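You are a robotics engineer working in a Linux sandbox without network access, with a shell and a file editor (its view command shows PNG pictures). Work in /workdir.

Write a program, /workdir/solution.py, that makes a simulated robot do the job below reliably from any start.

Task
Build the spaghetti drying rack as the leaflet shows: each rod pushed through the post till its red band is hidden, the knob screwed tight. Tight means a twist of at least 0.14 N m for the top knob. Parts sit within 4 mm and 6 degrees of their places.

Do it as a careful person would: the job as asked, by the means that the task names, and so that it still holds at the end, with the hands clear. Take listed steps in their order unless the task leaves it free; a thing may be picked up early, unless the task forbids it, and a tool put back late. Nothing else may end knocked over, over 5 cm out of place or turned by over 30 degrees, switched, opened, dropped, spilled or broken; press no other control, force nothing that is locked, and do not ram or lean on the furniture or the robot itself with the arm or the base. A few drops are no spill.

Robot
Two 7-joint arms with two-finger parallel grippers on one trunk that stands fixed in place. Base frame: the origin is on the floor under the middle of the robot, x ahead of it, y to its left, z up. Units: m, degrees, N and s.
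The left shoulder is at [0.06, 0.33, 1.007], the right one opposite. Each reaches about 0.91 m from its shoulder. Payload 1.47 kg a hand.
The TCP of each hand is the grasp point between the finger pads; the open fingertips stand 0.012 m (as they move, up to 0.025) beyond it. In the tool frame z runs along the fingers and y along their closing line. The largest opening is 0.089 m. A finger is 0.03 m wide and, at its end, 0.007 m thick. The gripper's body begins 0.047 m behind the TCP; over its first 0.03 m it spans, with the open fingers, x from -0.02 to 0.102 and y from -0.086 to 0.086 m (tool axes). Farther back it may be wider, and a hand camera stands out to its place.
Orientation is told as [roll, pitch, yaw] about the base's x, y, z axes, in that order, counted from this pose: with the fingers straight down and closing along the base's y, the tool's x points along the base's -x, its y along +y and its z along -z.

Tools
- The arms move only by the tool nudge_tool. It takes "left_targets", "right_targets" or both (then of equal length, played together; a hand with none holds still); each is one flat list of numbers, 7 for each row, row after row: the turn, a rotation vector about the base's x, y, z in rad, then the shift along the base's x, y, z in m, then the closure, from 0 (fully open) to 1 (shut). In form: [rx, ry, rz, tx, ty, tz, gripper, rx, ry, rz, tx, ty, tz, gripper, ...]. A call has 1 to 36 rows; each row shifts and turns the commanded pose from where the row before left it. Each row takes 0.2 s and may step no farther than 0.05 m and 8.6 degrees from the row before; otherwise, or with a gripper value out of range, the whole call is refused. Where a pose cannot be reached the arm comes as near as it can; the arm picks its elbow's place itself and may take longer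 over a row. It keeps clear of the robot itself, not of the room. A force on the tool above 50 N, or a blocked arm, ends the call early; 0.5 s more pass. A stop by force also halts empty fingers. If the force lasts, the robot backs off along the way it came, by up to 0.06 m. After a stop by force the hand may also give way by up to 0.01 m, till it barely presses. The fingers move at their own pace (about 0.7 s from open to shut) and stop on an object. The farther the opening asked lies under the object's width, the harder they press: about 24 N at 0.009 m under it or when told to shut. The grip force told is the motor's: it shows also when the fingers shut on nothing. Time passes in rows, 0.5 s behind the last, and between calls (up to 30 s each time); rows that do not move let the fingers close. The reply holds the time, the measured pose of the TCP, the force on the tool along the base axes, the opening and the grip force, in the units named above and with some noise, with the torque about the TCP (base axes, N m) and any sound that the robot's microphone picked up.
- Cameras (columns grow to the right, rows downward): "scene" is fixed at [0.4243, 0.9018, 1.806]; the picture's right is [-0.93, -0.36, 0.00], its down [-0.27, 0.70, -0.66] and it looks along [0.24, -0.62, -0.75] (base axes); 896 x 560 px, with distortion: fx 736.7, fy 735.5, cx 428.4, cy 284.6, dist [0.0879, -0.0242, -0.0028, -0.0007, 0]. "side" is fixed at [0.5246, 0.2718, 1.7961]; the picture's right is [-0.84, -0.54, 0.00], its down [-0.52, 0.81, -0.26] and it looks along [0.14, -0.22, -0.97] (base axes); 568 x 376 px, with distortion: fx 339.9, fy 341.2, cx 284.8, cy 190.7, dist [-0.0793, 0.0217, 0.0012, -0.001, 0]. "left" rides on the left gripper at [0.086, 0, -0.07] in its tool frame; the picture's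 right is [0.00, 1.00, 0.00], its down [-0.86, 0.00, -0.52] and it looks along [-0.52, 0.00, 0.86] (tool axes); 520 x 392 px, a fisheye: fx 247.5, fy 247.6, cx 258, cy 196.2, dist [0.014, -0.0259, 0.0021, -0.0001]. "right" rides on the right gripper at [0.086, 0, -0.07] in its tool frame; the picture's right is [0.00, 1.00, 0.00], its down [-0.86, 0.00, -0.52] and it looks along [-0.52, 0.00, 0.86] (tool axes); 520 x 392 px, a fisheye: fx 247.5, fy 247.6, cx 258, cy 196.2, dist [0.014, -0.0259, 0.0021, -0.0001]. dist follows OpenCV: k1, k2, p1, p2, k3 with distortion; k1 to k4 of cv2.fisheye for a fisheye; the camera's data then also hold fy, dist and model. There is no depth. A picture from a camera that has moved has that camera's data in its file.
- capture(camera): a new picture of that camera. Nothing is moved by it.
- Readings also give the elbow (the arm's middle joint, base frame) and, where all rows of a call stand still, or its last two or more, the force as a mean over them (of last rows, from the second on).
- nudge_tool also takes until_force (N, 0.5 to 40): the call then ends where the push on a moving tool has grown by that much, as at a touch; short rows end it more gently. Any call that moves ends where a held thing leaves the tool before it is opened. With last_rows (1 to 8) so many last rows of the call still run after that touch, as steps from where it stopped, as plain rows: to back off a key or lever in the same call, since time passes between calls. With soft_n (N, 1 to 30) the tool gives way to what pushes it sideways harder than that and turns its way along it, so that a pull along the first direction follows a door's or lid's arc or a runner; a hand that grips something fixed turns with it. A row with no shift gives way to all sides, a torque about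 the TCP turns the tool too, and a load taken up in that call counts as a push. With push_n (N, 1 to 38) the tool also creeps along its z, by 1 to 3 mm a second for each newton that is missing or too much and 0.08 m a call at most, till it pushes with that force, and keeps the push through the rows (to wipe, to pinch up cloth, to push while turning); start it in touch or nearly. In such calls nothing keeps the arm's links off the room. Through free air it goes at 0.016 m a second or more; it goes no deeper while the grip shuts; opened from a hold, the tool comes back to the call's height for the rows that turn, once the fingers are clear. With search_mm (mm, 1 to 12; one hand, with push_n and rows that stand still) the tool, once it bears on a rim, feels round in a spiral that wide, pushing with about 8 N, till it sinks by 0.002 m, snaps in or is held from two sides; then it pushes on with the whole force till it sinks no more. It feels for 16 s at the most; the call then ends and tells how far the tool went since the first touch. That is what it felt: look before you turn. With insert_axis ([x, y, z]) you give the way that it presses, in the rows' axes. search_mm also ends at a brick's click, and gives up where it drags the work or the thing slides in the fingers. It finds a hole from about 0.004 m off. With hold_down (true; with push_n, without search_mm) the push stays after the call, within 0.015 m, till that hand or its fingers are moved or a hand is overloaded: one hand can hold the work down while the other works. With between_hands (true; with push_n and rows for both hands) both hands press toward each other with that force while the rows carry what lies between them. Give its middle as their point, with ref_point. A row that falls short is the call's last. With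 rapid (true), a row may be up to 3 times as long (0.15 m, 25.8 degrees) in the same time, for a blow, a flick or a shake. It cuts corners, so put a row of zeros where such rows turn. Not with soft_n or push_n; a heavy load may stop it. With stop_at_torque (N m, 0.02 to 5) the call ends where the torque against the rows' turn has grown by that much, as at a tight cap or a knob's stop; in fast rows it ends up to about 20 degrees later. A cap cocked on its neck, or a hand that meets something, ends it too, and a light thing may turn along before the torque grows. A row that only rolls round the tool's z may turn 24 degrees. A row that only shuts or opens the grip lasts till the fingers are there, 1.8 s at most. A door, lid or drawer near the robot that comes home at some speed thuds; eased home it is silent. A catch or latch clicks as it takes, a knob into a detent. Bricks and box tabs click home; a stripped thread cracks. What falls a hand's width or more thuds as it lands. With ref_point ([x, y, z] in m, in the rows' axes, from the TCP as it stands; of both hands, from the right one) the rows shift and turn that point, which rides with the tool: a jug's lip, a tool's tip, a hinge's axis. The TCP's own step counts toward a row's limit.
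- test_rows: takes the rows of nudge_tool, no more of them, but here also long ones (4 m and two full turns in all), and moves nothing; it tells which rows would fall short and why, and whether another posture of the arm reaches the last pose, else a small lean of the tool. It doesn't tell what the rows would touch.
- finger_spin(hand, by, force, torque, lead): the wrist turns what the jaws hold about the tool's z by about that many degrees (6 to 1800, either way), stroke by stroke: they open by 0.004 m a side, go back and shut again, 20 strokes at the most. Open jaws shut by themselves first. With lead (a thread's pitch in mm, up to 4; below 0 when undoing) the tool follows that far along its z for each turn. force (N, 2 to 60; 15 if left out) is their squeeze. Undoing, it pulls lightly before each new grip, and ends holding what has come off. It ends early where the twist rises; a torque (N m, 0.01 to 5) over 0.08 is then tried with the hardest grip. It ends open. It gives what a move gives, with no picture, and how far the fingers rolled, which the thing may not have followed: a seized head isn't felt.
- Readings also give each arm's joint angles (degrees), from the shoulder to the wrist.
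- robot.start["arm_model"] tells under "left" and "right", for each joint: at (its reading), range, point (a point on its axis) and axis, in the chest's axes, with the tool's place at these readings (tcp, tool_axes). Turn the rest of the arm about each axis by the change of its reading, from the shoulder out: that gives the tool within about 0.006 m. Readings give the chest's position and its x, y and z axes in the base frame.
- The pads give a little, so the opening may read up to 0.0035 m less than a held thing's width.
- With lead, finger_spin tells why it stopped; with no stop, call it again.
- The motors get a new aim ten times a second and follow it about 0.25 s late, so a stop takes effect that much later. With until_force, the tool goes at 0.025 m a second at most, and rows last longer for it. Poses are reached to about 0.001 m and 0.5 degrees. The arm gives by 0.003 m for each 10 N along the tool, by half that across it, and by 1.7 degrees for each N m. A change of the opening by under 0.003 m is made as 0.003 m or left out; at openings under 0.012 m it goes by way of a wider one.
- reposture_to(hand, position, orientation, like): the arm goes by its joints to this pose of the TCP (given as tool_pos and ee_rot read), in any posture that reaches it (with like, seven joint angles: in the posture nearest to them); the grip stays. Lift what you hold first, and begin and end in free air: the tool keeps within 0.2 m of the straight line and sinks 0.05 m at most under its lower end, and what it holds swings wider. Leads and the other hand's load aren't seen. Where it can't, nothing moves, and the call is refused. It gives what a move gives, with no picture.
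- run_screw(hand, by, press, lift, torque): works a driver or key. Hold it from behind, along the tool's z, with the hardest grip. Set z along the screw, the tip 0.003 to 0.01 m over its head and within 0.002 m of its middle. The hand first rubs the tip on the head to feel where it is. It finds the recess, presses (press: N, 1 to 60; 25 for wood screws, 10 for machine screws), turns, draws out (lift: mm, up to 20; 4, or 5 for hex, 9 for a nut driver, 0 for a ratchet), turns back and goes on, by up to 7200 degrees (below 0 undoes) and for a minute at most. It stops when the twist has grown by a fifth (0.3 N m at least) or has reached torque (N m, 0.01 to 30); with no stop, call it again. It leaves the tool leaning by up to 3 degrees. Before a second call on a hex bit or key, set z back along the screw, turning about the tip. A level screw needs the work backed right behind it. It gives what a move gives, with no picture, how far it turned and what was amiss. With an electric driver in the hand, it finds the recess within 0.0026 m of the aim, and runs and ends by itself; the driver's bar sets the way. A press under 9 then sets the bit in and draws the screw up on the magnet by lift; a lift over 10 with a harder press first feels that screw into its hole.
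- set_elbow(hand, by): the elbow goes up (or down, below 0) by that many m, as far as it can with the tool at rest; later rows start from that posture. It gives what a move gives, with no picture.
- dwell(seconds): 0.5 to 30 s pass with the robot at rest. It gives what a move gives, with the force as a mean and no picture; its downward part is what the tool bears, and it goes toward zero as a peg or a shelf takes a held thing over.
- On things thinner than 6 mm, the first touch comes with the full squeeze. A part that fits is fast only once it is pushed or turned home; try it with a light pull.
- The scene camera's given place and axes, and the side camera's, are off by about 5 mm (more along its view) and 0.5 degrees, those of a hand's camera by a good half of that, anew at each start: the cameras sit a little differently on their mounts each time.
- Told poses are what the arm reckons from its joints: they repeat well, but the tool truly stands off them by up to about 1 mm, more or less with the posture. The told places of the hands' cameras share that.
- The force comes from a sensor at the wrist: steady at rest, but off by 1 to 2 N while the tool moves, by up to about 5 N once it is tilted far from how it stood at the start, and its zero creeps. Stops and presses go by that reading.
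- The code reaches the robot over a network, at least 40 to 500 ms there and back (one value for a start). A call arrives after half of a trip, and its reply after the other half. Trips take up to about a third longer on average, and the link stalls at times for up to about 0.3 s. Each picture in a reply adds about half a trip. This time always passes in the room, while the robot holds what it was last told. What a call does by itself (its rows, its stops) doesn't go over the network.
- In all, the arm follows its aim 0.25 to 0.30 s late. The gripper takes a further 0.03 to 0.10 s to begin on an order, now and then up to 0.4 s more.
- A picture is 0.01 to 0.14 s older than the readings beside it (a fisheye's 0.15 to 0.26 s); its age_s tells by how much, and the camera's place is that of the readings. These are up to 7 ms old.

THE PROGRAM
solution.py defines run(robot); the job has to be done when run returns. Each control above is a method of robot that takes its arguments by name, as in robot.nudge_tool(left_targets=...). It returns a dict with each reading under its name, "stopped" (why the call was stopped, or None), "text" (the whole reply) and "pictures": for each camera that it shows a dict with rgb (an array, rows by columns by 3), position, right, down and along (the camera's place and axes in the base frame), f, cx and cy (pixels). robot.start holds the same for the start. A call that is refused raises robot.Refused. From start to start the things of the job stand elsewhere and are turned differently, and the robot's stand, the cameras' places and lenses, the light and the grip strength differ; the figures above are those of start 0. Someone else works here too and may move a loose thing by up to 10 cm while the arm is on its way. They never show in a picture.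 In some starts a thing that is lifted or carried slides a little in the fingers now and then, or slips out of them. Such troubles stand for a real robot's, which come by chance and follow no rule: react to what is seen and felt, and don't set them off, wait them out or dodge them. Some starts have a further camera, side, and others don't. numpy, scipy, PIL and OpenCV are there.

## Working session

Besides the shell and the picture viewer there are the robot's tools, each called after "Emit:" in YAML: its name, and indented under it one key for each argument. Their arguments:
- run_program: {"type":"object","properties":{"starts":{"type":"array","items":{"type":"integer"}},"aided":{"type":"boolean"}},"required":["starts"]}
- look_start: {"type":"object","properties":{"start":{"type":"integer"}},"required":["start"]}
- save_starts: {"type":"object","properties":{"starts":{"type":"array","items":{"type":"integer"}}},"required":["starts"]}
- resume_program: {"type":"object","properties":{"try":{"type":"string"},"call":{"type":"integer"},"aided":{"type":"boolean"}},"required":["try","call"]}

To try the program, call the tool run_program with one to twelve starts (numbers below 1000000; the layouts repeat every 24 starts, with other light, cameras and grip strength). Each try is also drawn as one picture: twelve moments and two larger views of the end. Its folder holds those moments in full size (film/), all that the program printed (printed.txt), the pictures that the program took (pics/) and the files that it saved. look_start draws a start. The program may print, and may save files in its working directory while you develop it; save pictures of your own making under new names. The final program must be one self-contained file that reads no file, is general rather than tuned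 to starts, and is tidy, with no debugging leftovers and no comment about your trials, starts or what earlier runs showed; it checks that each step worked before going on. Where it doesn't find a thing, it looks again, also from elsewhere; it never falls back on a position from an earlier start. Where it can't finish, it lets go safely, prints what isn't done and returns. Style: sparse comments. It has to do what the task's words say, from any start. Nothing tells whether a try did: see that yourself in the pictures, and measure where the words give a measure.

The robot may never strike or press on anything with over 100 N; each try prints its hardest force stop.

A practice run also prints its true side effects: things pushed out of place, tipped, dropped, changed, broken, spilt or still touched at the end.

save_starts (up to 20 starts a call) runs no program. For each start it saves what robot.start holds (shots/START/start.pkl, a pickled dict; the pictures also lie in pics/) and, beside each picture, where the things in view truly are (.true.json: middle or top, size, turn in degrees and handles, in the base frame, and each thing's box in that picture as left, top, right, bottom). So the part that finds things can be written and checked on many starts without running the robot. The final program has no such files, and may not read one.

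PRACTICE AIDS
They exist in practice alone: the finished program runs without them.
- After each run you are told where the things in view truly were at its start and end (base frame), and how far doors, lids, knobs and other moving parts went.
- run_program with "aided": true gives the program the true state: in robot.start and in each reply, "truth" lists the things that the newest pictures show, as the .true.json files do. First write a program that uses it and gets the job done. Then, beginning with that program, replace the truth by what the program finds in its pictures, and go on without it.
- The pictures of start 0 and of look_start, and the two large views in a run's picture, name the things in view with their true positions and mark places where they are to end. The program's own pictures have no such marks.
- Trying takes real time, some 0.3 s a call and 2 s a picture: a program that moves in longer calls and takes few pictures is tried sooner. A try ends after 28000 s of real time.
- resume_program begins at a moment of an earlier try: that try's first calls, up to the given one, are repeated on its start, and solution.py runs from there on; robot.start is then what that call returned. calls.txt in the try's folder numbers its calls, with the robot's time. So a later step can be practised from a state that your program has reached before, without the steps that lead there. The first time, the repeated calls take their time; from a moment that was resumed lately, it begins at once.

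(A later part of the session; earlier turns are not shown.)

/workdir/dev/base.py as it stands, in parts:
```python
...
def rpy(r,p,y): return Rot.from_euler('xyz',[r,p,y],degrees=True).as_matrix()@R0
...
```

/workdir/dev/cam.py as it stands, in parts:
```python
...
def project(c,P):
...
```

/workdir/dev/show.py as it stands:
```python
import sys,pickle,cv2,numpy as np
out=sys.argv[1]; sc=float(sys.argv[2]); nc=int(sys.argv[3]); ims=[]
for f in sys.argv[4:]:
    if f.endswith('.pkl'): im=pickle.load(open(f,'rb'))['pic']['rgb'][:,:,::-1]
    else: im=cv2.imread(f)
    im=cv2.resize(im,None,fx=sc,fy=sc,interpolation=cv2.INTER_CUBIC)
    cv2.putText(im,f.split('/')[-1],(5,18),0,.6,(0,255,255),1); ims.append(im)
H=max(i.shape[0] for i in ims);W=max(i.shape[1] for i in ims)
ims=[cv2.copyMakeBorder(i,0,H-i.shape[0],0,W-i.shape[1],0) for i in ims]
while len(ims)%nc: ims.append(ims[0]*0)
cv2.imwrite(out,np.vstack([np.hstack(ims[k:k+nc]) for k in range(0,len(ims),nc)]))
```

View /workdir/dev/v/a.png

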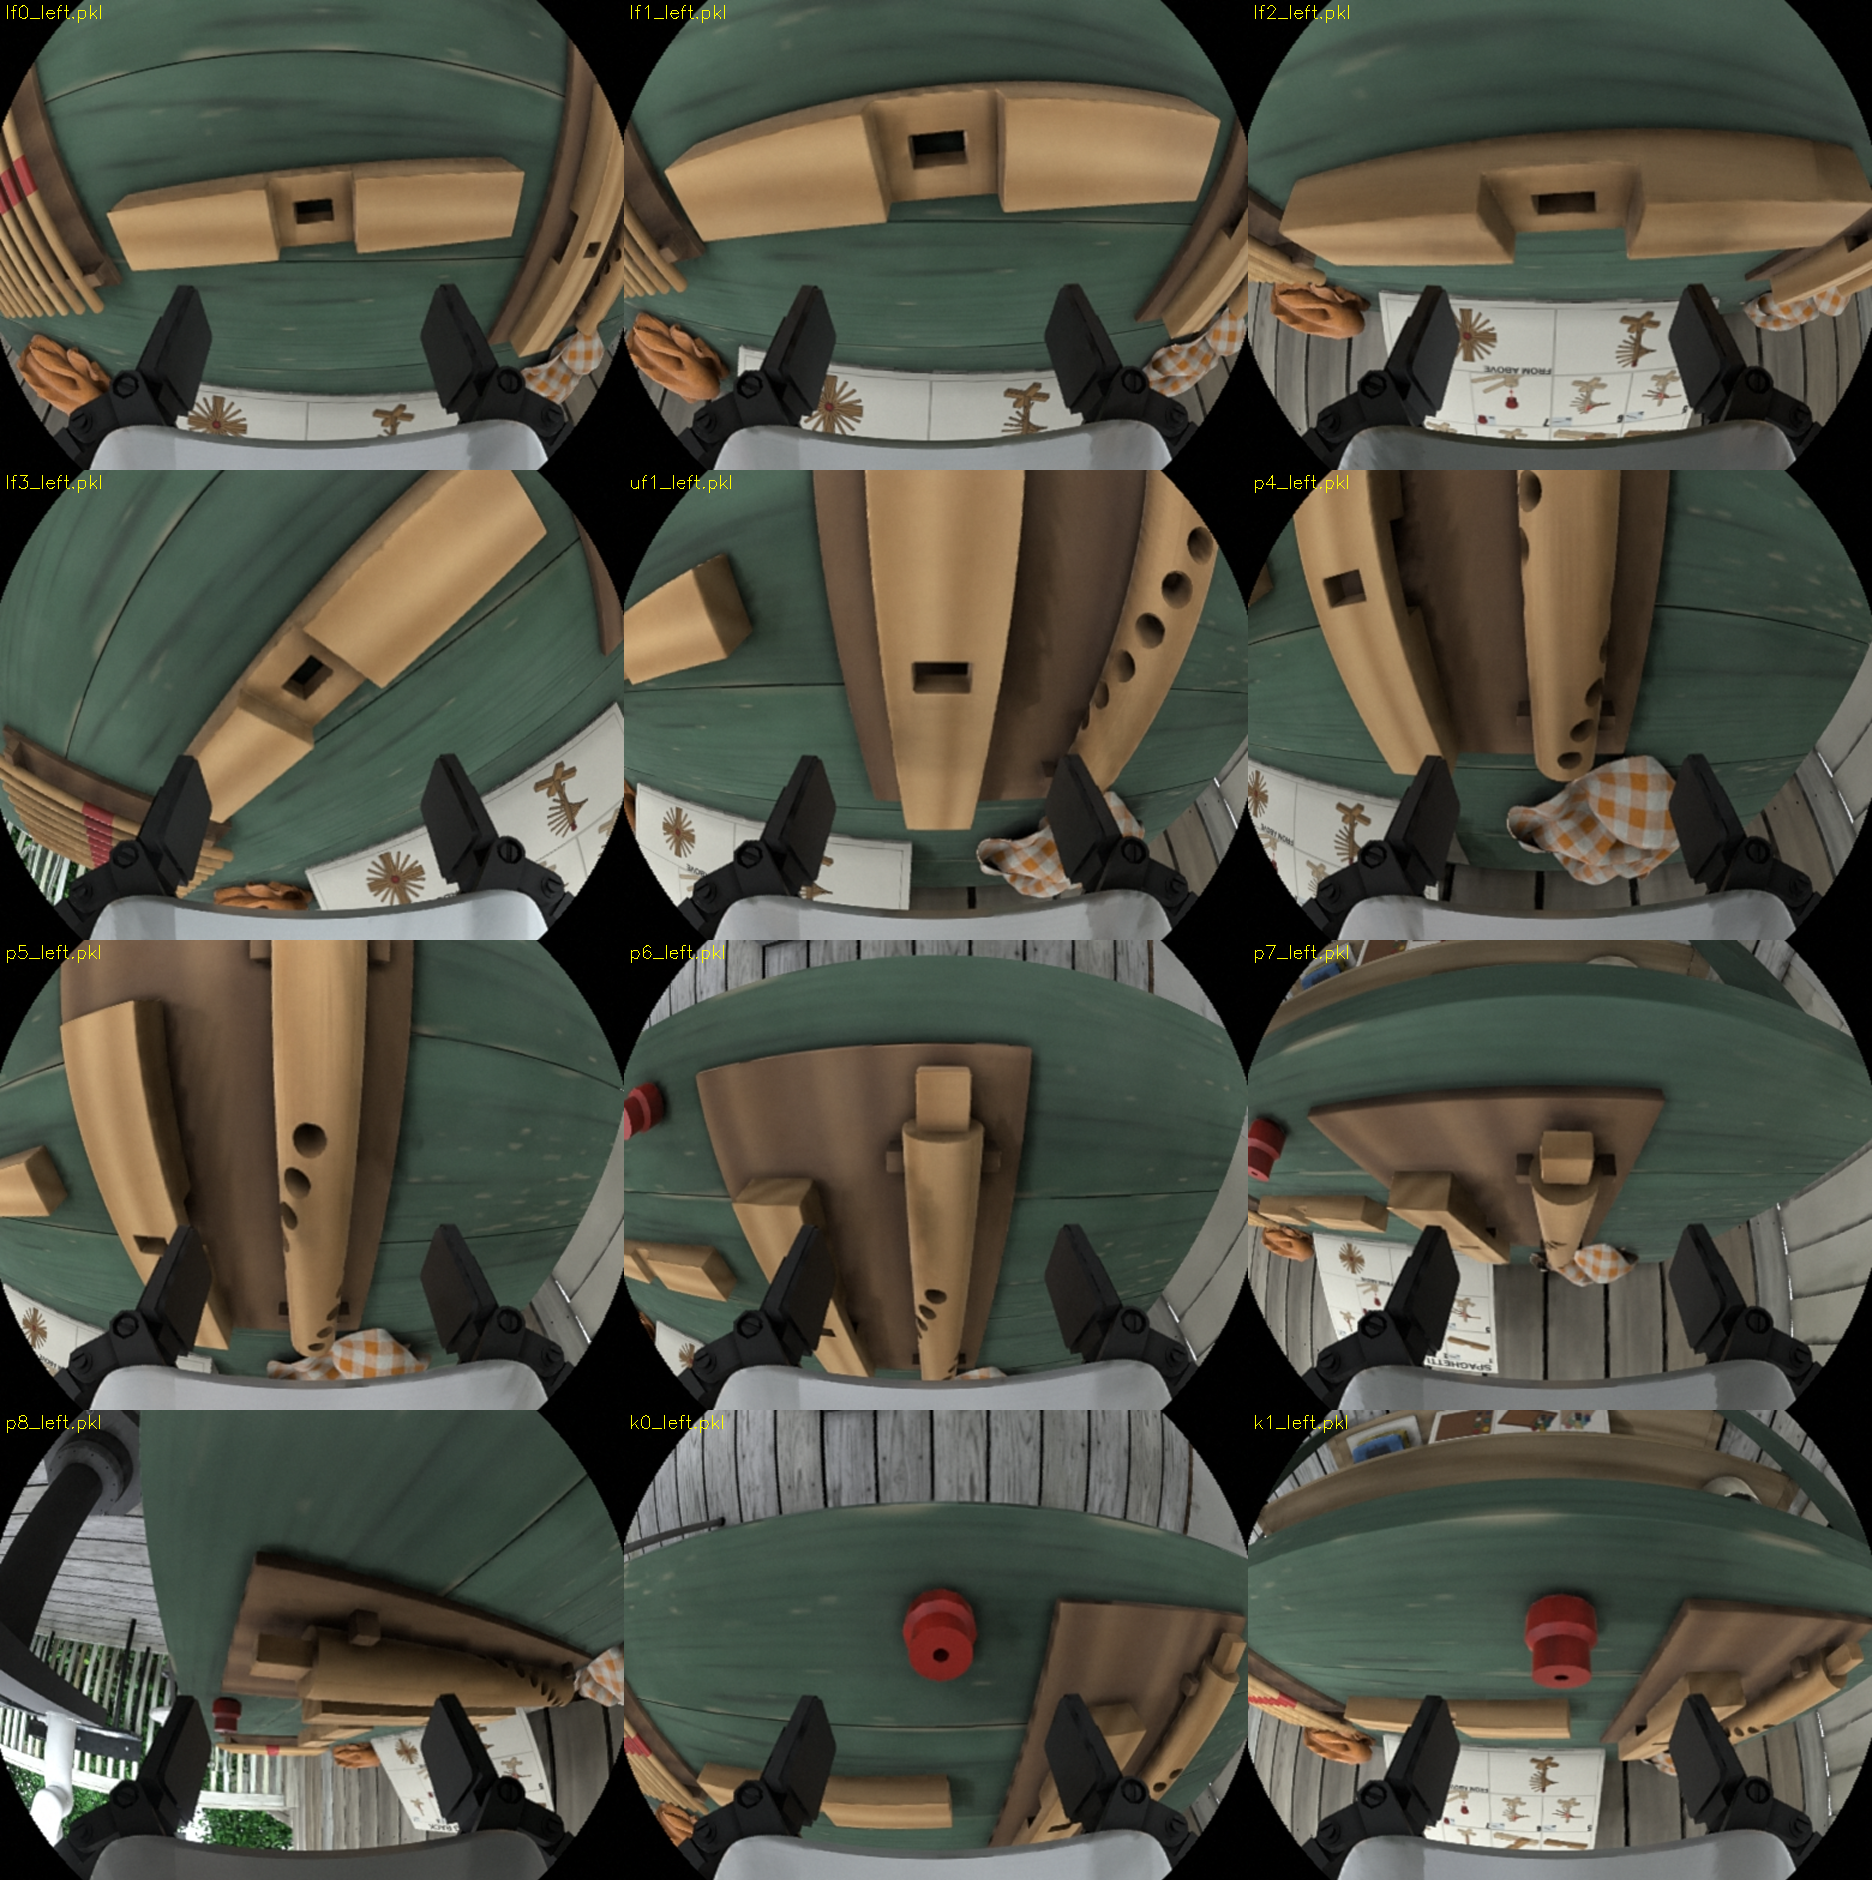

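View /workdir/dev/v/b.png

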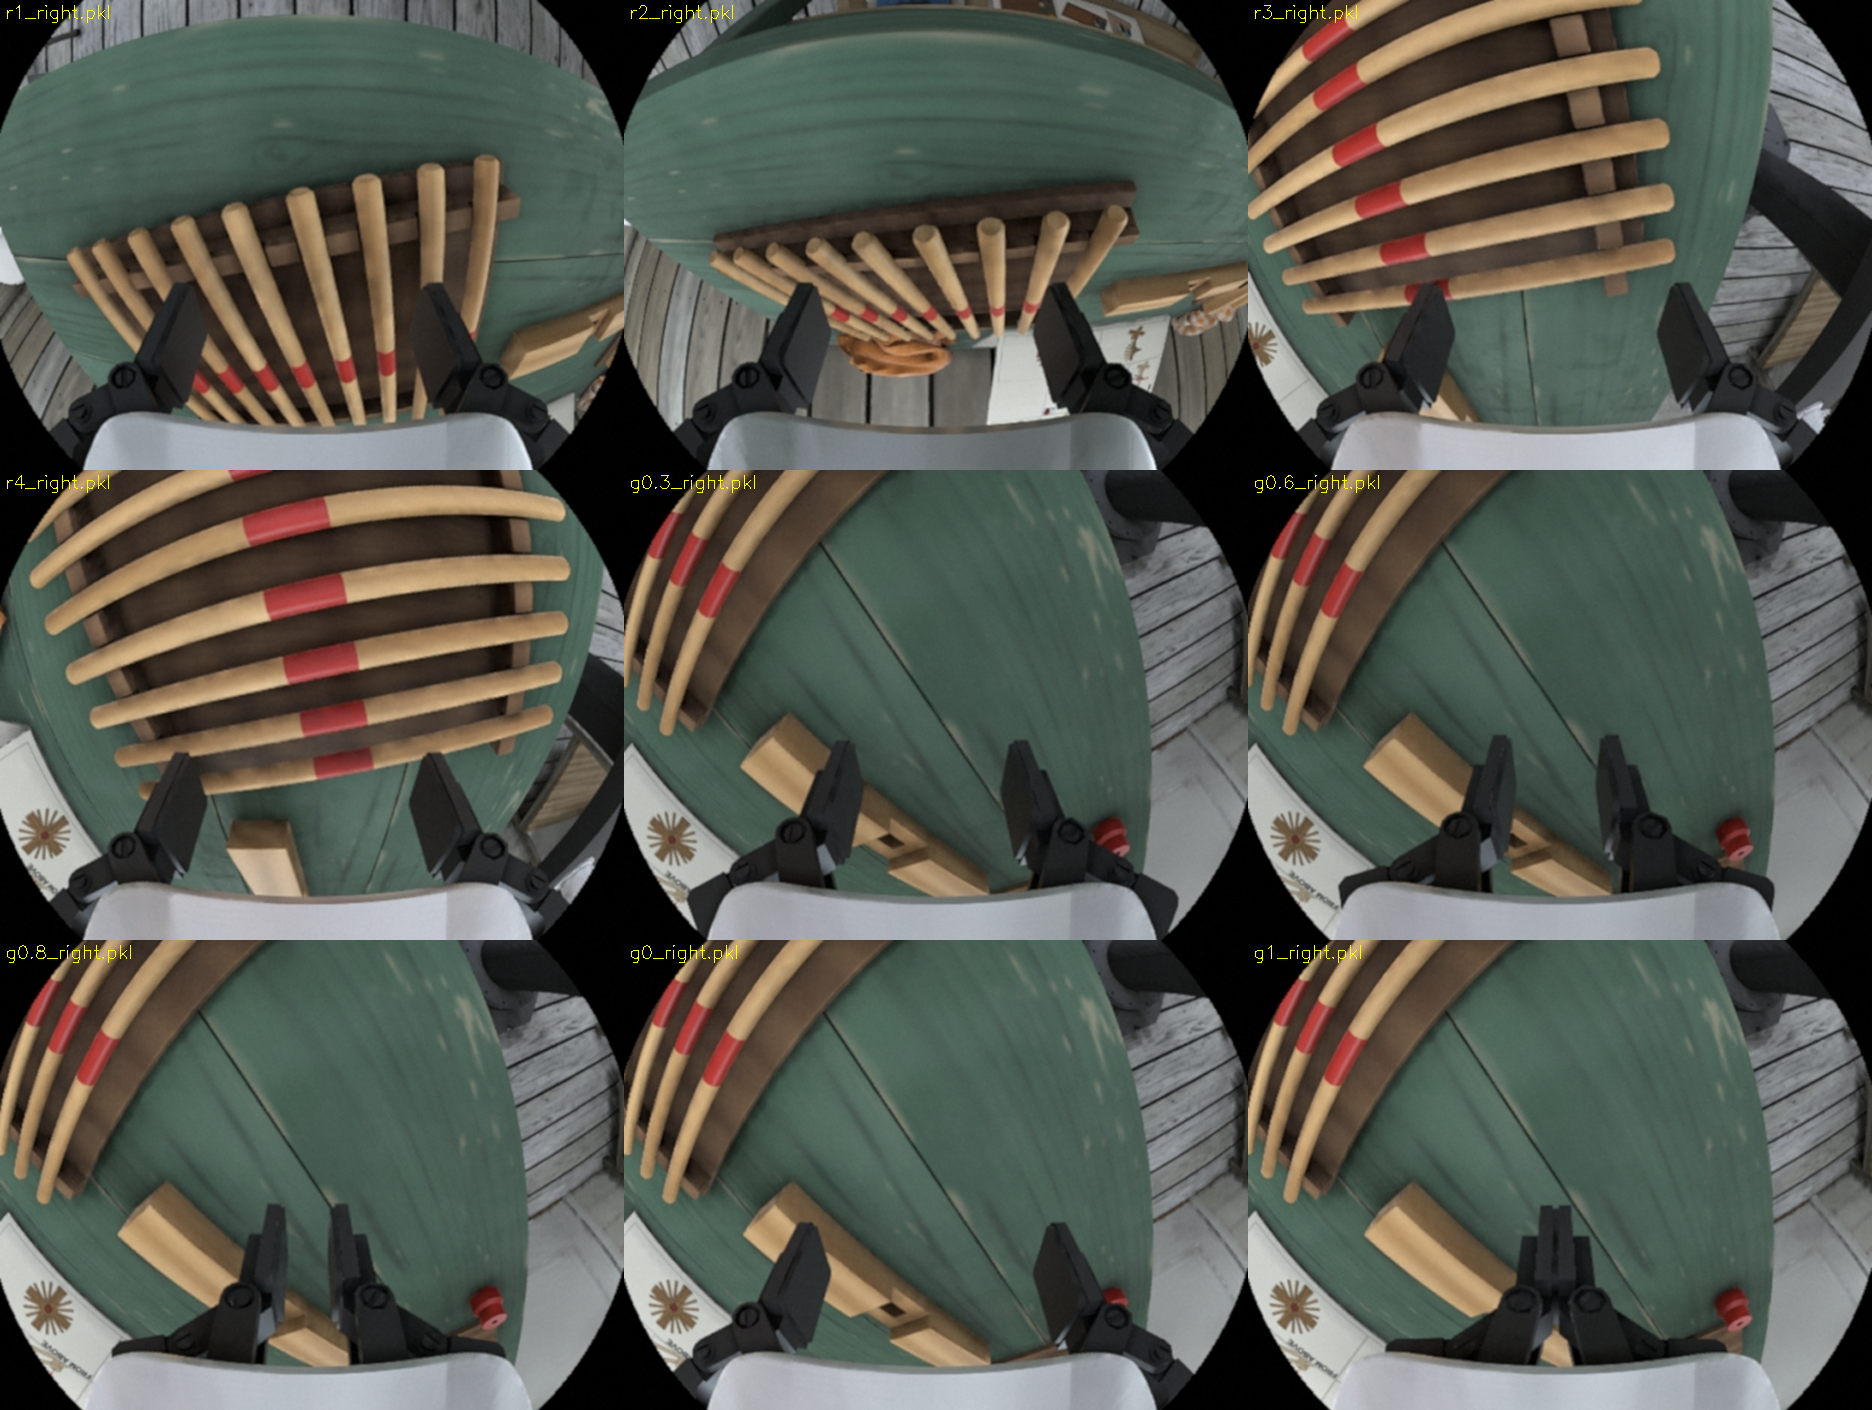

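```bash
cd /workdir/dev; cat > kin.py <<'E'
import numpy as np
from scipy.spatial.transform import Rotation as Rot
def rot(axis,deg): return Rot.from_rotvec(np.asarray(axis,float)/np.linalg.norm(axis)*np.radians(deg)).as_matrix()
class Kin:
    def __init__(s,start,h):
        m=start['arm_model'][h]; o=np.array(start['chest position']); A=np.array(start['chest axes']).T
        s.at=np.radians(m['at']); s.lim=np.radians(m['range'])
        s.pt=np.array(m['point'])@A.T+o; ax=np.array(m['axis'])@A.T; s.ax=ax/np.linalg.norm(ax,axis=1,keepdims=True)
        s.tcp=A@m['tcp']+o; s.R=Rot.from_matrix(A@np.array(m['tool_axes']).T).as_matrix()
        s.K=np.array([np.cross(np.eye(3),a) for a in s.ax]); s.K2=s.K@s.K
    def fk(s,q):
        d=q-s.at; E=np.eye(3)+np.sin(d)[:,None,None]*s.K+(1-np.cos(d))[:,None,None]*s.K2
        R=np.eye(3); t=np.zeros(3); P=np.empty((7,3)); A=np.empty((7,3))
        for i in range(7):
            P[i]=R@s.pt[i]+t; A[i]=R@s.ax[i]
            R=R@E[i]; t=P[i]-R@s.pt[i]
        return R@s.tcp+t,R@s.R,P,A
E
python3 - <<'E'
from kin import *; from truth import *
import glob,pickle
from base import rpy
np.set_printoptions(precision=4,suppress=True)
st=S(24)
for h in ('left','right'):
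    k=Kin(st,h); p,R,P,A=k.fk(np.zeros(7)); print(h,p,R,P,A,sep='\n')
    for f in sorted(glob.glob(f'../runs/005_start24/*_{h}.pkl'))[:12]:
        s=pickle.load(open(f,'rb'))['state']; p,R,P,A=k.fk(np.radians(s[h+'_joint angles']))
        print(f[-14:],(p-s[h+'_tool_pos'])*1000,np.degrees(Rot.from_matrix(R@rpy(*s[h+'_ee_rot']).T).as_rotvec()),P[3]-s[h+'_elbow'])
E
sed -n 1,3p ../runs/005_start24/printed.txt; grep -c . ../runs/005_start24/printed.txt; cat ../runs/005_start24/calls.txt | tr '\n' ' '
```

```text
left
[-0.0406  0.33    1.8892]
[[-1.     -0.0003  0.0001]
 [ 0.0003 -1.      0.0001]
 [ 0.0001  0.0001  1.    ]]
[[ 0.0601  0.3301  1.007 ]
 [ 0.0601  0.3301  1.007 ]
 [ 0.0602  0.3301  1.3   ]
 [ 0.1127  0.33    1.2999]
 [ 0.0352  0.3301  1.6424]
 [ 0.0352  0.3301  1.6424]
 [-0.0407  0.3301  1.7394]]
[[ 0.      0.     -1.    ]
 [ 0.0003  1.      0.    ]
 [-0.0001  0.0001 -1.    ]
 [ 0.0003  1.      0.    ]
 [-0.0002 -0.     -1.    ]
 [ 0.0004  1.     -0.    ]
 [-0.0001 -0.0001 -1.    ]]
24/k0_left.pkl [ 0.0374  0.0164 -0.3876] [ 0.0052 -0.0305 -0.1346] [0.     0.0004 0.0005]
24/k1_left.pkl [ 0.2608  0.1718 -0.0499] [-0.0103 -0.017   0.025 ] [0.0005 0.0005 0.0004]
4/lf0_left.pkl [-0.0069  0.3996  0.4131] [-0.0357  0.0071  0.0489] [-0.0004 -0.0002 -0.0001]
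4/lf1_left.pkl [ 0.0747 -0.3496  0.368 ] [ 0.0199 -0.1061 -0.0187] [-0.0005 -0.0005 -0.0001]
4/lf2_left.pkl [-0.1717  0.3779  0.3116] [-0.0262  0.0181  0.0809] [ 0.0007 -0.0003 -0.    ]
4/lf3_left.pkl [-0.4387 -1.0557 -0.3437] [-0.0598  0.0606 -0.1278] [ 0.0004 -0.     -0.0003]
4/lf4_left.pkl [0.4281 0.111  0.5156] [-0.0155 -0.0254  0.0222] [ 0.0003 -0.0003  0.0004]
24/p0_left.pkl [ 0.4484  0.0395 -0.4876] [0.0353 0.0178 0.0896] [ 0.0002  0.0004 -0.0007]
24/p1_left.pkl [ 0.1088  0.2251 -0.7183] [0.0845 0.1048 0.0872] [ 0.0002  0.0004 -0.0007]
24/p2_left.pkl [ 0.1088  0.2251 -0.7183] [0.0845 0.1048 0.0872] [ 0.0002  0.0004 -0.0007]
24/p3_left.pkl [ 0.1088  0.2251 -0.7183] [0.0845 0.1048 0.0872] [ 0.0002  0.0004 -0.0007]
24/p4_left.pkl [ 0.4052 -0.295  -0.2742] [-0.0446 -0.0028  0.001 ] [ 0.0004 -0.0003 -0.0005]
right
[-0.0411 -0.33    1.8893]
[[-1.     -0.0004 -0.    ]
 [ 0.0004 -1.     -0.0001]
 [-0.     -0.0001  1.    ]]
[[ 0.0599 -0.3299  1.007 ]
 [ 0.0599 -0.3299  1.007 ]
 [ 0.0599 -0.3299  1.3   ]
 [ 0.1124 -0.3299  1.3   ]
 [ 0.0349 -0.33    1.6425]
 [ 0.0349 -0.33    1.6425]
 [-0.0411 -0.3299  1.7395]]
[[ 0.      0.      1.    ]
 [ 0.0003  1.      0.    ]
 [-0.0001  0.      1.    ]
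 [ 0.0003  1.      0.    ]
 [ 0.     -0.0001  1.    ]
 [ 0.0003  1.      0.0001]
 [-0.     -0.0001  1.    ]]
g0.3_right.pkl [-0.0871 -0.5053 -0.213 ] [ 0.0175  0.0465 -0.0775] [ 0.0001 -0.0003  0.0005]
g0.6_right.pkl [-0.0859  0.4564  0.5202] [ 0.0799 -0.0306 -0.0223] [-0.0008  0.     -0.0003]
g0.8_right.pkl [ 0.2463 -0.1287  0.4334] [ 0.0431 -0.0133 -0.0085] [ 0.0004 -0.0004  0.0004]
4/g0_right.pkl [0.1656 0.3732 0.5915] [ 0.035   0.0153 -0.0141] [ 0.0002  0.0002 -0.0004]
4/g1_right.pkl [-0.4166  0.2531  0.1428] [ 0.0291  0.0221 -0.0415] [-0.0003 -0.0003 -0.0003]
4/r0_right.pkl [ 0.0399 -0.8721 -0.0297] [-0.0853 -0.0354 -0.1077] [ 0.0003 -0.0001  0.0001]
4/r1_right.pkl [-0.4545 -0.0312 -0.66  ] [-0.0342  0.0999  0.0002] [ 0.0005 -0.0001  0.0003]
4/r2_right.pkl [-0.0806 -0.6867 -0.0257] [ 0.0015  0.0511 -0.1485] [ 0.0002 -0.0004 -0.0004]
4/r3_right.pkl [-0.2452  0.1801  0.2038] [0.0266 0.0318 0.0121] [-0.0001 -0.0002  0.0003]
4/r4_right.pkl [-0.0409 -0.7605  0.1049] [-0.0653 -0.0482 -0.0534] [ 0.0001 -0.0001 -0.0002]
lf0 [0.72  0.094 0.84 ] [0.7203, 0.0938, 0.8423] [24.7, 57.9, -10.9, 50.2, 9.7, 72.6, -164.1]
lf1 [0.76  0.094 0.81 ] [0.7597, 0.094, 0.8087] [27.1, 60.5, -15.0, 54.5, 11.5, 56.9, -164.9]
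lf2 [0.73  0.094 0.8  ] [0.7299, 0.0933, 0.7994] [41.6, 46.4, -23.7, 98.0, 3.3, 6.6, -153.5]
29
1 2.3 s nudge_tool 2 5.7 s nudge_tool 3 5.9 s capture 4 8.0 s nudge_tool 5 8.2 s capture 6 9.9 s nudge_tool 7 10.1 s capture 8 12.5 s nudge_tool 9 12.7 s capture 10 13.8 s nudge_tool 11 13.9 s capture 12 15.0 s nudge_tool 13 15.2 s capture 14 18.3 s nudge_tool 15 18.5 s capture 16 20.2 s nudge_tool 17 20.4 s capture 18 22.3 s nudge_tool 19 22.5 s capture 20 23.5 s nudge_tool 21 23.8 s capture 22 24.8 s nudge_tool 23 25.0 s capture 24 26.1 s nudge_tool 25 26.3 s capture 26 28.0 s nudge_tool 27 28.2 s capture 28 29.6 s nudge_tool 29 29.9 s capture 30 31.5 s nudge_tool 31 31.7 s capture 32 33.7 s nudge_tool 33 33.9 s capture 34 38.0 s nudge_tool 35 38.2 s capture 36 41.0 s nudge_tool 37 42.4 s nudge_tool 38 42.6 s capture 39 44.2 s nudge_tool 40 44.4 s capture 41 46.7 s nudge_tool 42 49.6 s nudge_tool 43 49.8 s capture 44 51.3 s nudge_tool 45 51.5 s capture 46 53.4 s nudge_tool 47 53.6 s capture 48 56.9 s nudge_tool 49 57.1 s capture 50 58.6 s nudge_tool 51 58.8 s capture 52 61.2 s nudge_tool 53 61.5 s capture 54 63.3 s nudge_tool 55 63.5 s capture 56 65.2 s nudge_tool 57 65.4 s capture 58 67.0 s nudge_tool 59 67.2 s capture 60 68.8 s nudge_tool 61 69.0 s capture 
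```

```bash
cd /workdir/dev; cat > crop.py <<'E'
import sys,pickle,cv2,numpy as np
# crop.py out scale ncols file:x:y:w:h ...
out=sys.argv[1]; sc=float(sys.argv[2]); nc=int(sys.argv[3]); ims=[]
for a in sys.argv[4:]:
    f,x,y,w,h=a.split(':'); x,y,w,h=map(int,(x,y,w,h))
    im=pickle.load(open(f,'rb'))['pic']['rgb'][:,:,::-1] if f.endswith('.pkl') else cv2.imread(f)
    im=im[y:y+h,x:x+w].astype(float); im=np.clip(im/np.percentile(im,99.5),0,1)**.8*255
    ims.append(cv2.resize(im.astype(np.uint8),None,fx=sc,fy=sc,interpolation=cv2.INTER_CUBIC))
H=max(i.shape[0] for i in ims);W=max(i.shape[1] for i in ims)
ims=[cv2.copyMakeBorder(i,0,H-i.shape[0],0,W-i.shape[1],0) for i in ims]
while len(ims)%nc: ims.append(ims[0]*0)
cv2.imwrite(out,np.vstack([np.hstack(ims[k:k+nc]) for k in range(0,len(ims),nc)]))
E
R=../runs/005_start24; python3 crop.py v/a.png 3.5 3 $R/lf2_left.pkl:185:115:150:115 $R/lf1_left.pkl:185:65:150:125 $R/p6_left.pkl:190:90:150:115 $R/p8_left.pkl:195:160:150:115 $R/k1_left.pkl:190:135:150:115 $R/r2_right.pkl:220:150:150:115
```

```text
(no output)
```

View /workdir/dev/v/a.png

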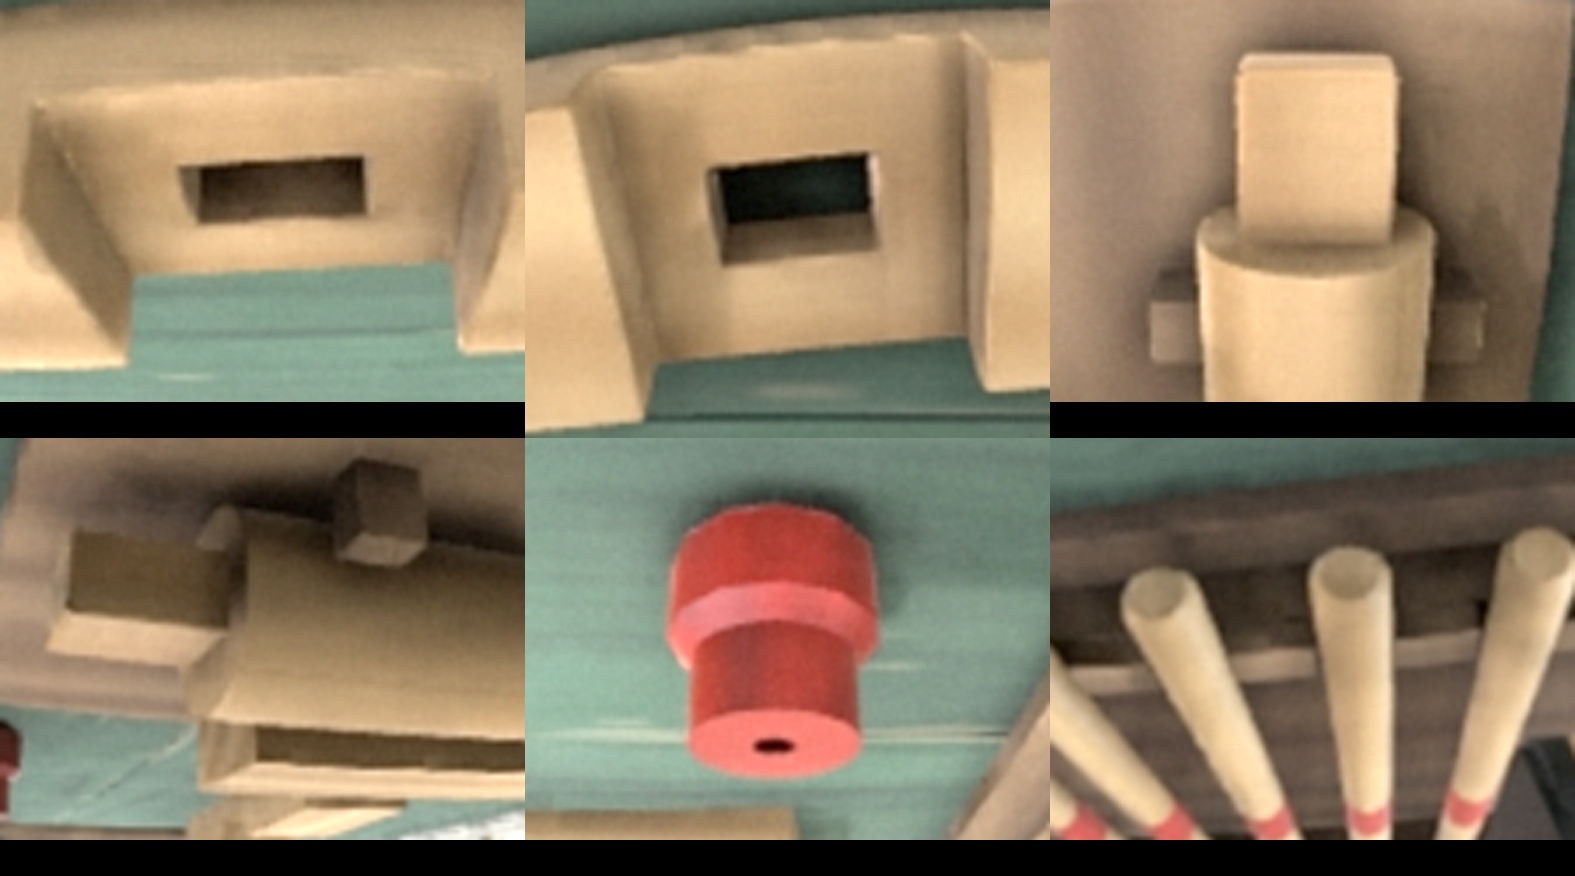

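```bash
cd /workdir/dev; cat > meas.py <<'E'
# dev: measure part dimensions by multi-view edge fit
import numpy as np, cv2, pickle, glob, sys
from scipy.spatial.transform import Rotation as Rot
from cam import project
from base import rpy
np.set_printoptions(precision=3,suppress=True,linewidth=160)
def se3(v):
    T=np.eye(4); T[:3,:3]=Rot.from_rotvec(v[3:]).as_matrix(); T[:3,3]=v[:3]; return T
def ap(T,X): return X@T[:3,:3].T+T[:3,3]
inv=np.linalg.inv
class V:
    def __init__(s,f):
        d=pickle.load(open(f,'rb')); s.c=d['pic']; s.name=f.split('/')[-1]; s.hand=s.name[:-4].split('_')[-1]; s.st=d['state']
        s.T=np.eye(4); s.T[:3,:3]=Rot.from_matrix(np.array([s.c['right'],s.c['down'],s.c['along']]).T).as_matrix(); s.T[:3,3]=s.c['position']
        s.img=s.c['rgb'].astype(np.float32); s.k=dict(s.c,position=np.zeros(3),right=[1,0,0],down=[0,1,0],along=[0,0,1])
        g=cv2.GaussianBlur(s.img,(0,0),1); m=((g.max(2)<60)&(g.max(2)-g.min(2)<12)); m[:205]=False; m[335:]=True
        m=cv2.morphologyEx(m.astype(np.uint8),cv2.MORPH_OPEN,np.ones((5,5))); yy,xx=np.indices(m.shape); m[np.hypot(xx-258,yy-196)>255]=1
        s.mask=cv2.dilate(m,np.ones((9,9)))>0
    def px(s,X): return project(s.k,X)
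def edge(a,b,n1,n2,eye,n=12,pol=None):
    a,b,n1,n2=map(lambda v:np.array(v,float),(a,b,n1,n2)); X=a+(b-a)*((np.arange(n)+1)/(n+1))[:,None]
    e=eye-X; e/=np.linalg.norm(e,axis=1,keepdims=True); f1,f2=e@n1,e@n2
    vis=(np.maximum(f1,f2)>.15)&((np.minimum(f1,f2)<-.02)|(np.minimum(f1,f2)>.2))
    return X,np.tile((b-a)/np.linalg.norm(b-a),(n,1)),vis
def cat(L): return [np.concatenate(x) for x in zip(*L)]
def foot(p,eye,upper):
    L,W,H=p['fL']/2,p['fW']/2,p['fH']; a=p['notch']/2; zn=p['zn']; mx,my=p['mL']/2,p['mW']/2; E=[]; Z=[0,0,1]
    for s in (-1,1):
        E.append(edge([s*L,-W,H],[s*L,W,H],Z,[s,0,0],eye))
        for t in (-1,1):
            E.append(edge([s*(0 if upper else a),t*W,H],[s*L,t*W,H],Z,[0,t,0],eye,25))
        if not upper:
            E.append(edge([s*a,-W,H],[s*a,W,H],Z,[-s,0,0],eye))
            if eye[1]*s<0 and abs(eye[0])<.03: E.append(edge([-a*.6,s*W,zn],[a*.6,s*W,zn],Z,[0,s,0],eye))
        x,y,z=(my,mx,H) if upper else (mx,my,zn)
        if upper or abs(eye[0])<.05:
            E.append(edge([s*x,-y,z],[s*x,y,z],Z,[-s,0,0],eye,8)); E.append(edge([-x,s*y,z],[x,s*y,z],Z,[0,-s,0],eye,8))
    return cat(E)
def cyl(r,z0,z1,eye,n=40,r1=None):
    d=np.hypot(*eye[:2]); a=np.arctan2(eye[1],eye[0]); b=np.arccos(min(r/d,1)); E=[]
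    for s in (-1,1):
        X=np.c_[np.full(n,r*np.cos(a+s*b)),np.full(n,r*np.sin(a+s*b)),np.linspace(z0,z1,n)]
        E.append((X,np.tile([0,0,1.],(n,1)),np.ones(n,bool)))
    return cat(E)
def ring(r,z,eye,s,n=24):
    t=np.arange(n)*2*np.pi/n; N=np.c_[np.cos(t),np.sin(t),0*t]; X=N*r+[0,0,z]; e=eye-X; e/=np.linalg.norm(e,axis=1,keepdims=True)
    f1=(e*N).sum(1); f2=e[:,2]*s
    return X,np.c_[-N[:,1],N[:,0],0*t],(np.maximum(f1,f2)>.2)&((np.minimum(f1,f2)<-.02)|(np.minimum(f1,f2)>.2))
def post(p,eye):
    R=p['pD']/2; E=[cyl(R,.035,.23,eye)]
    X,T,v=ring(R,0,eye,-1); E.append((X,T,v&(X[:,1]>.006)))
    X,T,v=ring(R,p['pH'],eye,1); E.append((X,T,v&(X[:,1]>.006)))
    t=np.arange(20)*np.pi/10; r=p['hD']/2
    for k in range(9):
        for o in (0,np.pi):
            a=np.radians(p['a0']*1e3+p['da']*1e3*k)+o; u=np.array([np.cos(a),np.sin(a),0]); w=np.array([-u[1],u[0],0])
            f=lambda t: np.sqrt(R*R-(r*np.cos(t))**2)[:,None]*u+r*np.cos(t)[:,None]*w+(p['h0']+k*p['dh']+r*np.sin(t))[:,None]*[0,0,1]
            X=f(t); T=(f(t+.01)-X); T/=np.linalg.norm(T,axis=1,keepdims=True); e=eye-X; e/=np.linalg.norm(e,axis=1,keepdims=True)
            E.append((X,T,(e[:,:2]*X[:,:2]).sum(1)/R>.45))
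    if eye[2]<0.02:
        x,y,l=p['tL']/2,p['tW']/2,p['tH']
        for s in (-1,1):
            for t in (-1,1): E.append(edge([s*x,t*y,-l+.002],[s*x,t*y,-.008],[s,0,0],[0,t,0],eye,10))
            X,T,v=edge([-x,s*(y-.001),-l],[x,s*(y-.001),-l],[0,0,-1],[0,s*.7,-.7],eye,10); E.append((X,T,v))
    return cat(E)
def rod(p,eye):
    r=p['rD']/2; E=[cyl(r,-.09,.09,eye,24)]
    for s in (-1,1):
        X,T,v=ring(r,s*p['band']/2,eye,0); E.append((X,T,((eye-X)[:,:2]*X[:,:2]).sum(1)/r/np.linalg.norm(eye-X,axis=1)>.4))
        X,T,v=ring(r-p['ch'],s*p['rL']/2,eye,s); e=eye-X;e/=np.linalg.norm(e,axis=1,keepdims=True); E.append((X,T,(e[:,2]*s<-.02)&(e[:,2]*s>-.5)&((e[:,:2]*X[:,:2]).sum(1)>.003)))
    return cat(E)
def knob(p,eye):
    E=[cyl(p['kN']/2,.003,.013,eye,8),cyl(p['kD']/2,.024,.033,eye,8),ring(p['kN']/2,0,eye,-1)]
    X,T,v=ring(p['kB']/2,0,eye,-1,12); E.append((X,T,v|True))
    X,T,v=ring(p['kD']/2,p['kz'],eye,0); E.append((X,T,v))
    return cat(E)
def search(v,uv,n,reach):
    s=np.arange(-reach-1.5,reach+1.51,.5); t=np.c_[-n[:,1],n[:,0]]; pr=0
    for o in (-1,0,1):
        m=(uv[:,None]+s[None,:,None]*n[:,None]+o*t[:,None]).astype(np.float32); pr=pr+cv2.remap(v.img,m[...,0],m[...,1],cv2.INTER_CUBIC)/3
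    g=np.linalg.norm(pr[:,2:]-pr[:,:-2],axis=2); s=s[1:-1]
    pk=(g[:,1:-1]>=g[:,2:])&(g[:,1:-1]>=g[:,:-2]); sc=g[:,1:-1]*pk*np.exp(-.5*(s[1:-1]/reach)**2); i=sc.argmax(1)+1; k=np.arange(len(i))
    a,b,c=g[k,i-1],g[k,i],g[k,i+1]; d=s[i]+.25*(a-c)/np.minimum(a-2*b+c,-1e-6)
    return d,b*(sc.max(1)>0)
R='../runs/005_start24/'
views={f.split('/')[-1].rsplit('_',1)[0]:V(f) for f in glob.glob(R+'*.pkl')}
P0=dict(fL=.26,fW=.046,fH=.028,notch=.047,zn=.014,mL=.023,mW=.017,pD=.036,pH=.284,hD=.013,a0=-.08,da=.02,h0=.122,dh=.018,tL=.022,tW=.016,tH=.027,rD=.012,band=.03,rL=.26,ch=.002,kN=.024,kD=.034,kB=.006,kz=.021)
def T(p,Rm): X=np.eye(4); X[:3,:3]=Rm; X[:3,3]=p; return X
Rz=lambda a:Rot.from_euler('z',a,degrees=True).as_matrix()
lying=np.array([[0,1,0],[0,0,1],[1,0,0]]).T
objs=[('lf',T([.714,.094,.74],Rz(-84)),lambda p,e:foot(p,e,False),['lf0','lf1','lf2','lf3','lf4','uf0'],[2,2,.3,1,1,20]),
 ('uf',T([.732,.325,.748],Rz(0)),lambda p,e:foot(p,e,True),['uf1','uf2','p4','p5'],[2,2,.3,1,1,20]),
 ('post',T([.701-.1615+.027,.421,.766],lying),post,['p4','p5','p6','p7','p8','uf1','uf2'],[2,2,3,10,10,100]),
 ('knob',T([.542,.214,.777],np.diag([1.,-1,-1])),knob,['k0','k1','p6'],[2,2,1,1,1,1])]
for c in ([.671,-.12],[.677,-.148],[.684,-.176],[.69,-.205],[.697,-.234],[.703,-.261]):
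    objs.append(('rod',T(c+[.766],Rz(13)@lying),rod,['r0','r1','r3','r4'],[2,.3,2,2,20,1]))
keys=list(P0); x=np.zeros(12+6*len(objs)+len(keys)); sig=np.r_[[3,3,3,6,6,6]*2,np.concatenate([o[4] for o in objs]),[2]*len(keys)]*1e-3
def state(x): return {'left':se3(x[:6]),'right':se3(x[6:12])},[o[1]@se3(x[12+6*i:18+6*i]) for i,o in enumerate(objs)],{k:P0[k]+d for k,d in zip(keys,x[-len(keys):])}
for reach in (10,8,6,5,4,3,3,2,2,2):
    M,O,p=state(x); obs=[]
    for i,o in enumerate(objs):
        for vn in o[3]:
            v=views[vn]; C=inv(v.T@M[v.hand])@O[i]; eye=inv(C)[:3,3]; X,Tn,vis=o[2](p,eye)
            uv=v.px(ap(C,X)); t=v.px(ap(C,X+1e-4*Tn))-uv; t/=np.linalg.norm(t,axis=1,keepdims=True); n=np.c_[-t[:,1],t[:,0]]
            q=np.round(uv).astype(int); vis=vis&(q[:,0]>5)&(q[:,0]<515)&(q[:,1]>5)&(q[:,1]<385); vis[vis]=~v.mask[q[vis,1],q[vis,0]]
            if vis.sum()==0: continue
            d,g=search(v,uv,n,reach); vis&=g>6
            obs.append((i,v,eye,vis,n[vis],(uv+d[:,None]*n)[vis]))
    def res(x):
        M,O,p=state(x); return np.concatenate([((v.px(ap(inv(v.T@M[v.hand])@O[i],objs[i][2](p,eye)[0][vis]))-q)*n).sum(1) for i,v,eye,vis,n,q in obs])
    r=res(x); J=np.array([(res(x+1e-5*e)-r)/1e-5 for e in np.eye(len(x))]).T; dx=0*x
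    for it in range(6):
        e=r+J@dx; w=1/(1+(e/(reach*.25))**2)/1.0; dx=np.linalg.solve(J.T@(w[:,None]*J)+np.diag(sig**-2),-J.T@(w*r)-x/sig**2)
    x+=dx; print(reach,len(r),np.median(abs(e)))
M,O,p=state(x); print('mount',x[:12]*1e3); print({k:round(float(v*1e3),2) for k,v in p.items()})
for i,o in enumerate(objs): print(o[0],O[i][:3,3]*1e3,x[12+6*i+3:18+6*i]*57.3)
r=res(x); k=0
for i,v,eye,vis,n,q in obs:
    if i<4: print(objs[i][0],v.name,len(n),round(np.median(abs(r[k:k+len(n)])),2),end='; ')
    k+=len(n)
ims={}
for i,v,eye,vis,n,q in obs:
    im=ims.setdefault(v.name,cv2.resize(v.c['rgb'][:,:,::-1],None,fx=2,fy=2))
    for u in v.px(ap(inv(v.T@M[v.hand])@O[i],objs[i][2](p,eye)[0][vis])): cv2.circle(im,tuple(np.round(u*2+.5).astype(int)),1,(255,255,0),-1)
for k,im in ims.items(): cv2.imwrite('v/f_'+k[:-4]+'.png',im)
C=np.array([inv(T(v.st[v.hand+'_tool_pos'],rpy(*v.st[v.hand+'_ee_rot'])))@v.T for v in views.values()]); print(C.mean(0)*1000,C.std(0)*1000)
E
time python3 meas.py; python3 show.py v/a.png 0.75 2 v/f_p5_left.png v/f_p4_left.png v/f_p6_left.png v/f_lf1_left.png
```

```text
10 3415 0.3434924578266959
8 3363 0.32843444058523613
6 3357 0.3193222852091601
5 3356 0.31294771256085574
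4 3350 0.30696841781548523
3 3338 0.29544327588774927
3 3339 0.2968121279336967
2 3293 0.27618143126787986
2 3269 0.2702888205845094
2 3270 0.26131612343129373
mount [-3.461  1.568  1.655  0.895  2.388  1.644  0.685  1.434 -2.268 -3.454 -1.809 -0.018]
{'fL': 259.54, 'fW': 45.5, 'fH': 29.02, 'notch': 46.53, 'zn': 14.87, 'mL': 22.86, 'mW': 14.86, 'pD': 36.24, 'pH': 284.02, 'hD': 11.25, 'a0': -73.82, 'da': 18.52, 'h0': 120.47, 'dh': 18.08, 'tL': 19.38, 'tW': 17.11, 'tH': 25.86, 'rD': 12.48, 'band': 29.82, 'rL': 260.12, 'ch': 1.64, 'kN': 25.96, 'kD': 33.31, 'kB': 6.18, 'kz': 21.0}
lf [714.049  93.83  739.98 ] [-0.018 -0.059  0.04 ]
uf [732.35  323.939 748.063] [0.001 0.03  0.182]
post [565.675 420.321 766.452] [-0.222  0.047 12.133]
knob [542.243 212.629 778.161] [ 0.004 -0.    -0.   ]
rod [ 671.528 -119.739  765.937] [-0.005 -0.133 -0.   ]
rod [ 677.932 -148.21   765.94 ] [ 0.002 -0.276  0.   ]
rod [ 684.288 -176.65   765.972] [-0.002 -0.298 -0.   ]
rod [ 690.641 -205.036  765.969] [ 0.004 -0.336  0.   ]
rod [ 697.307 -234.748  766.023] [ 0.007 -0.36   0.   ]
rod [ 703.522 -261.922  766.113] [ 0.023 -0.342  0.   ]
lf lf0_left.pkl 152 0.2; lf lf1_left.pkl 138 0.35; lf lf2_left.pkl 157 0.22; lf lf3_left.pkl 108 0.8; lf lf4_left.pkl 107 0.2; lf uf0_left.pkl 107 0.13; uf uf1_left.pkl 106 0.2; uf uf2_left.pkl 112 0.21; uf p4_left.pkl 92 0.32; uf p5_left.pkl 96 0.12; post p4_left.pkl 89 0.54; post p5_left.pkl 110 0.4; post p6_left.pkl 98 0.23; post p7_left.pkl 125 0.27; post p8_left.pkl 85 0.41; post uf1_left.pkl 113 0.69; post uf2_left.pkl 100 0.5; knob k0_left.pkl 60 0.34; knob k1_left.pkl 66 0.24; knob p6_left.pkl 10 0.18; [[  -0.281 -856.283 -516.505   85.724]
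 [ 999.999    0.352   -1.128    0.299]
 [   1.148 -516.504  856.282  -69.866]
 [   0.       0.       0.    1000.   ]] [[0.847 0.659 1.093 0.317]
 [0.001 0.916 0.818 0.392]
 [0.889 1.093 0.659 0.308]
 [0.    0.    0.    0.   ]]
real	0m19.239s
user	0m20.155s
sys	0m0.250s
```

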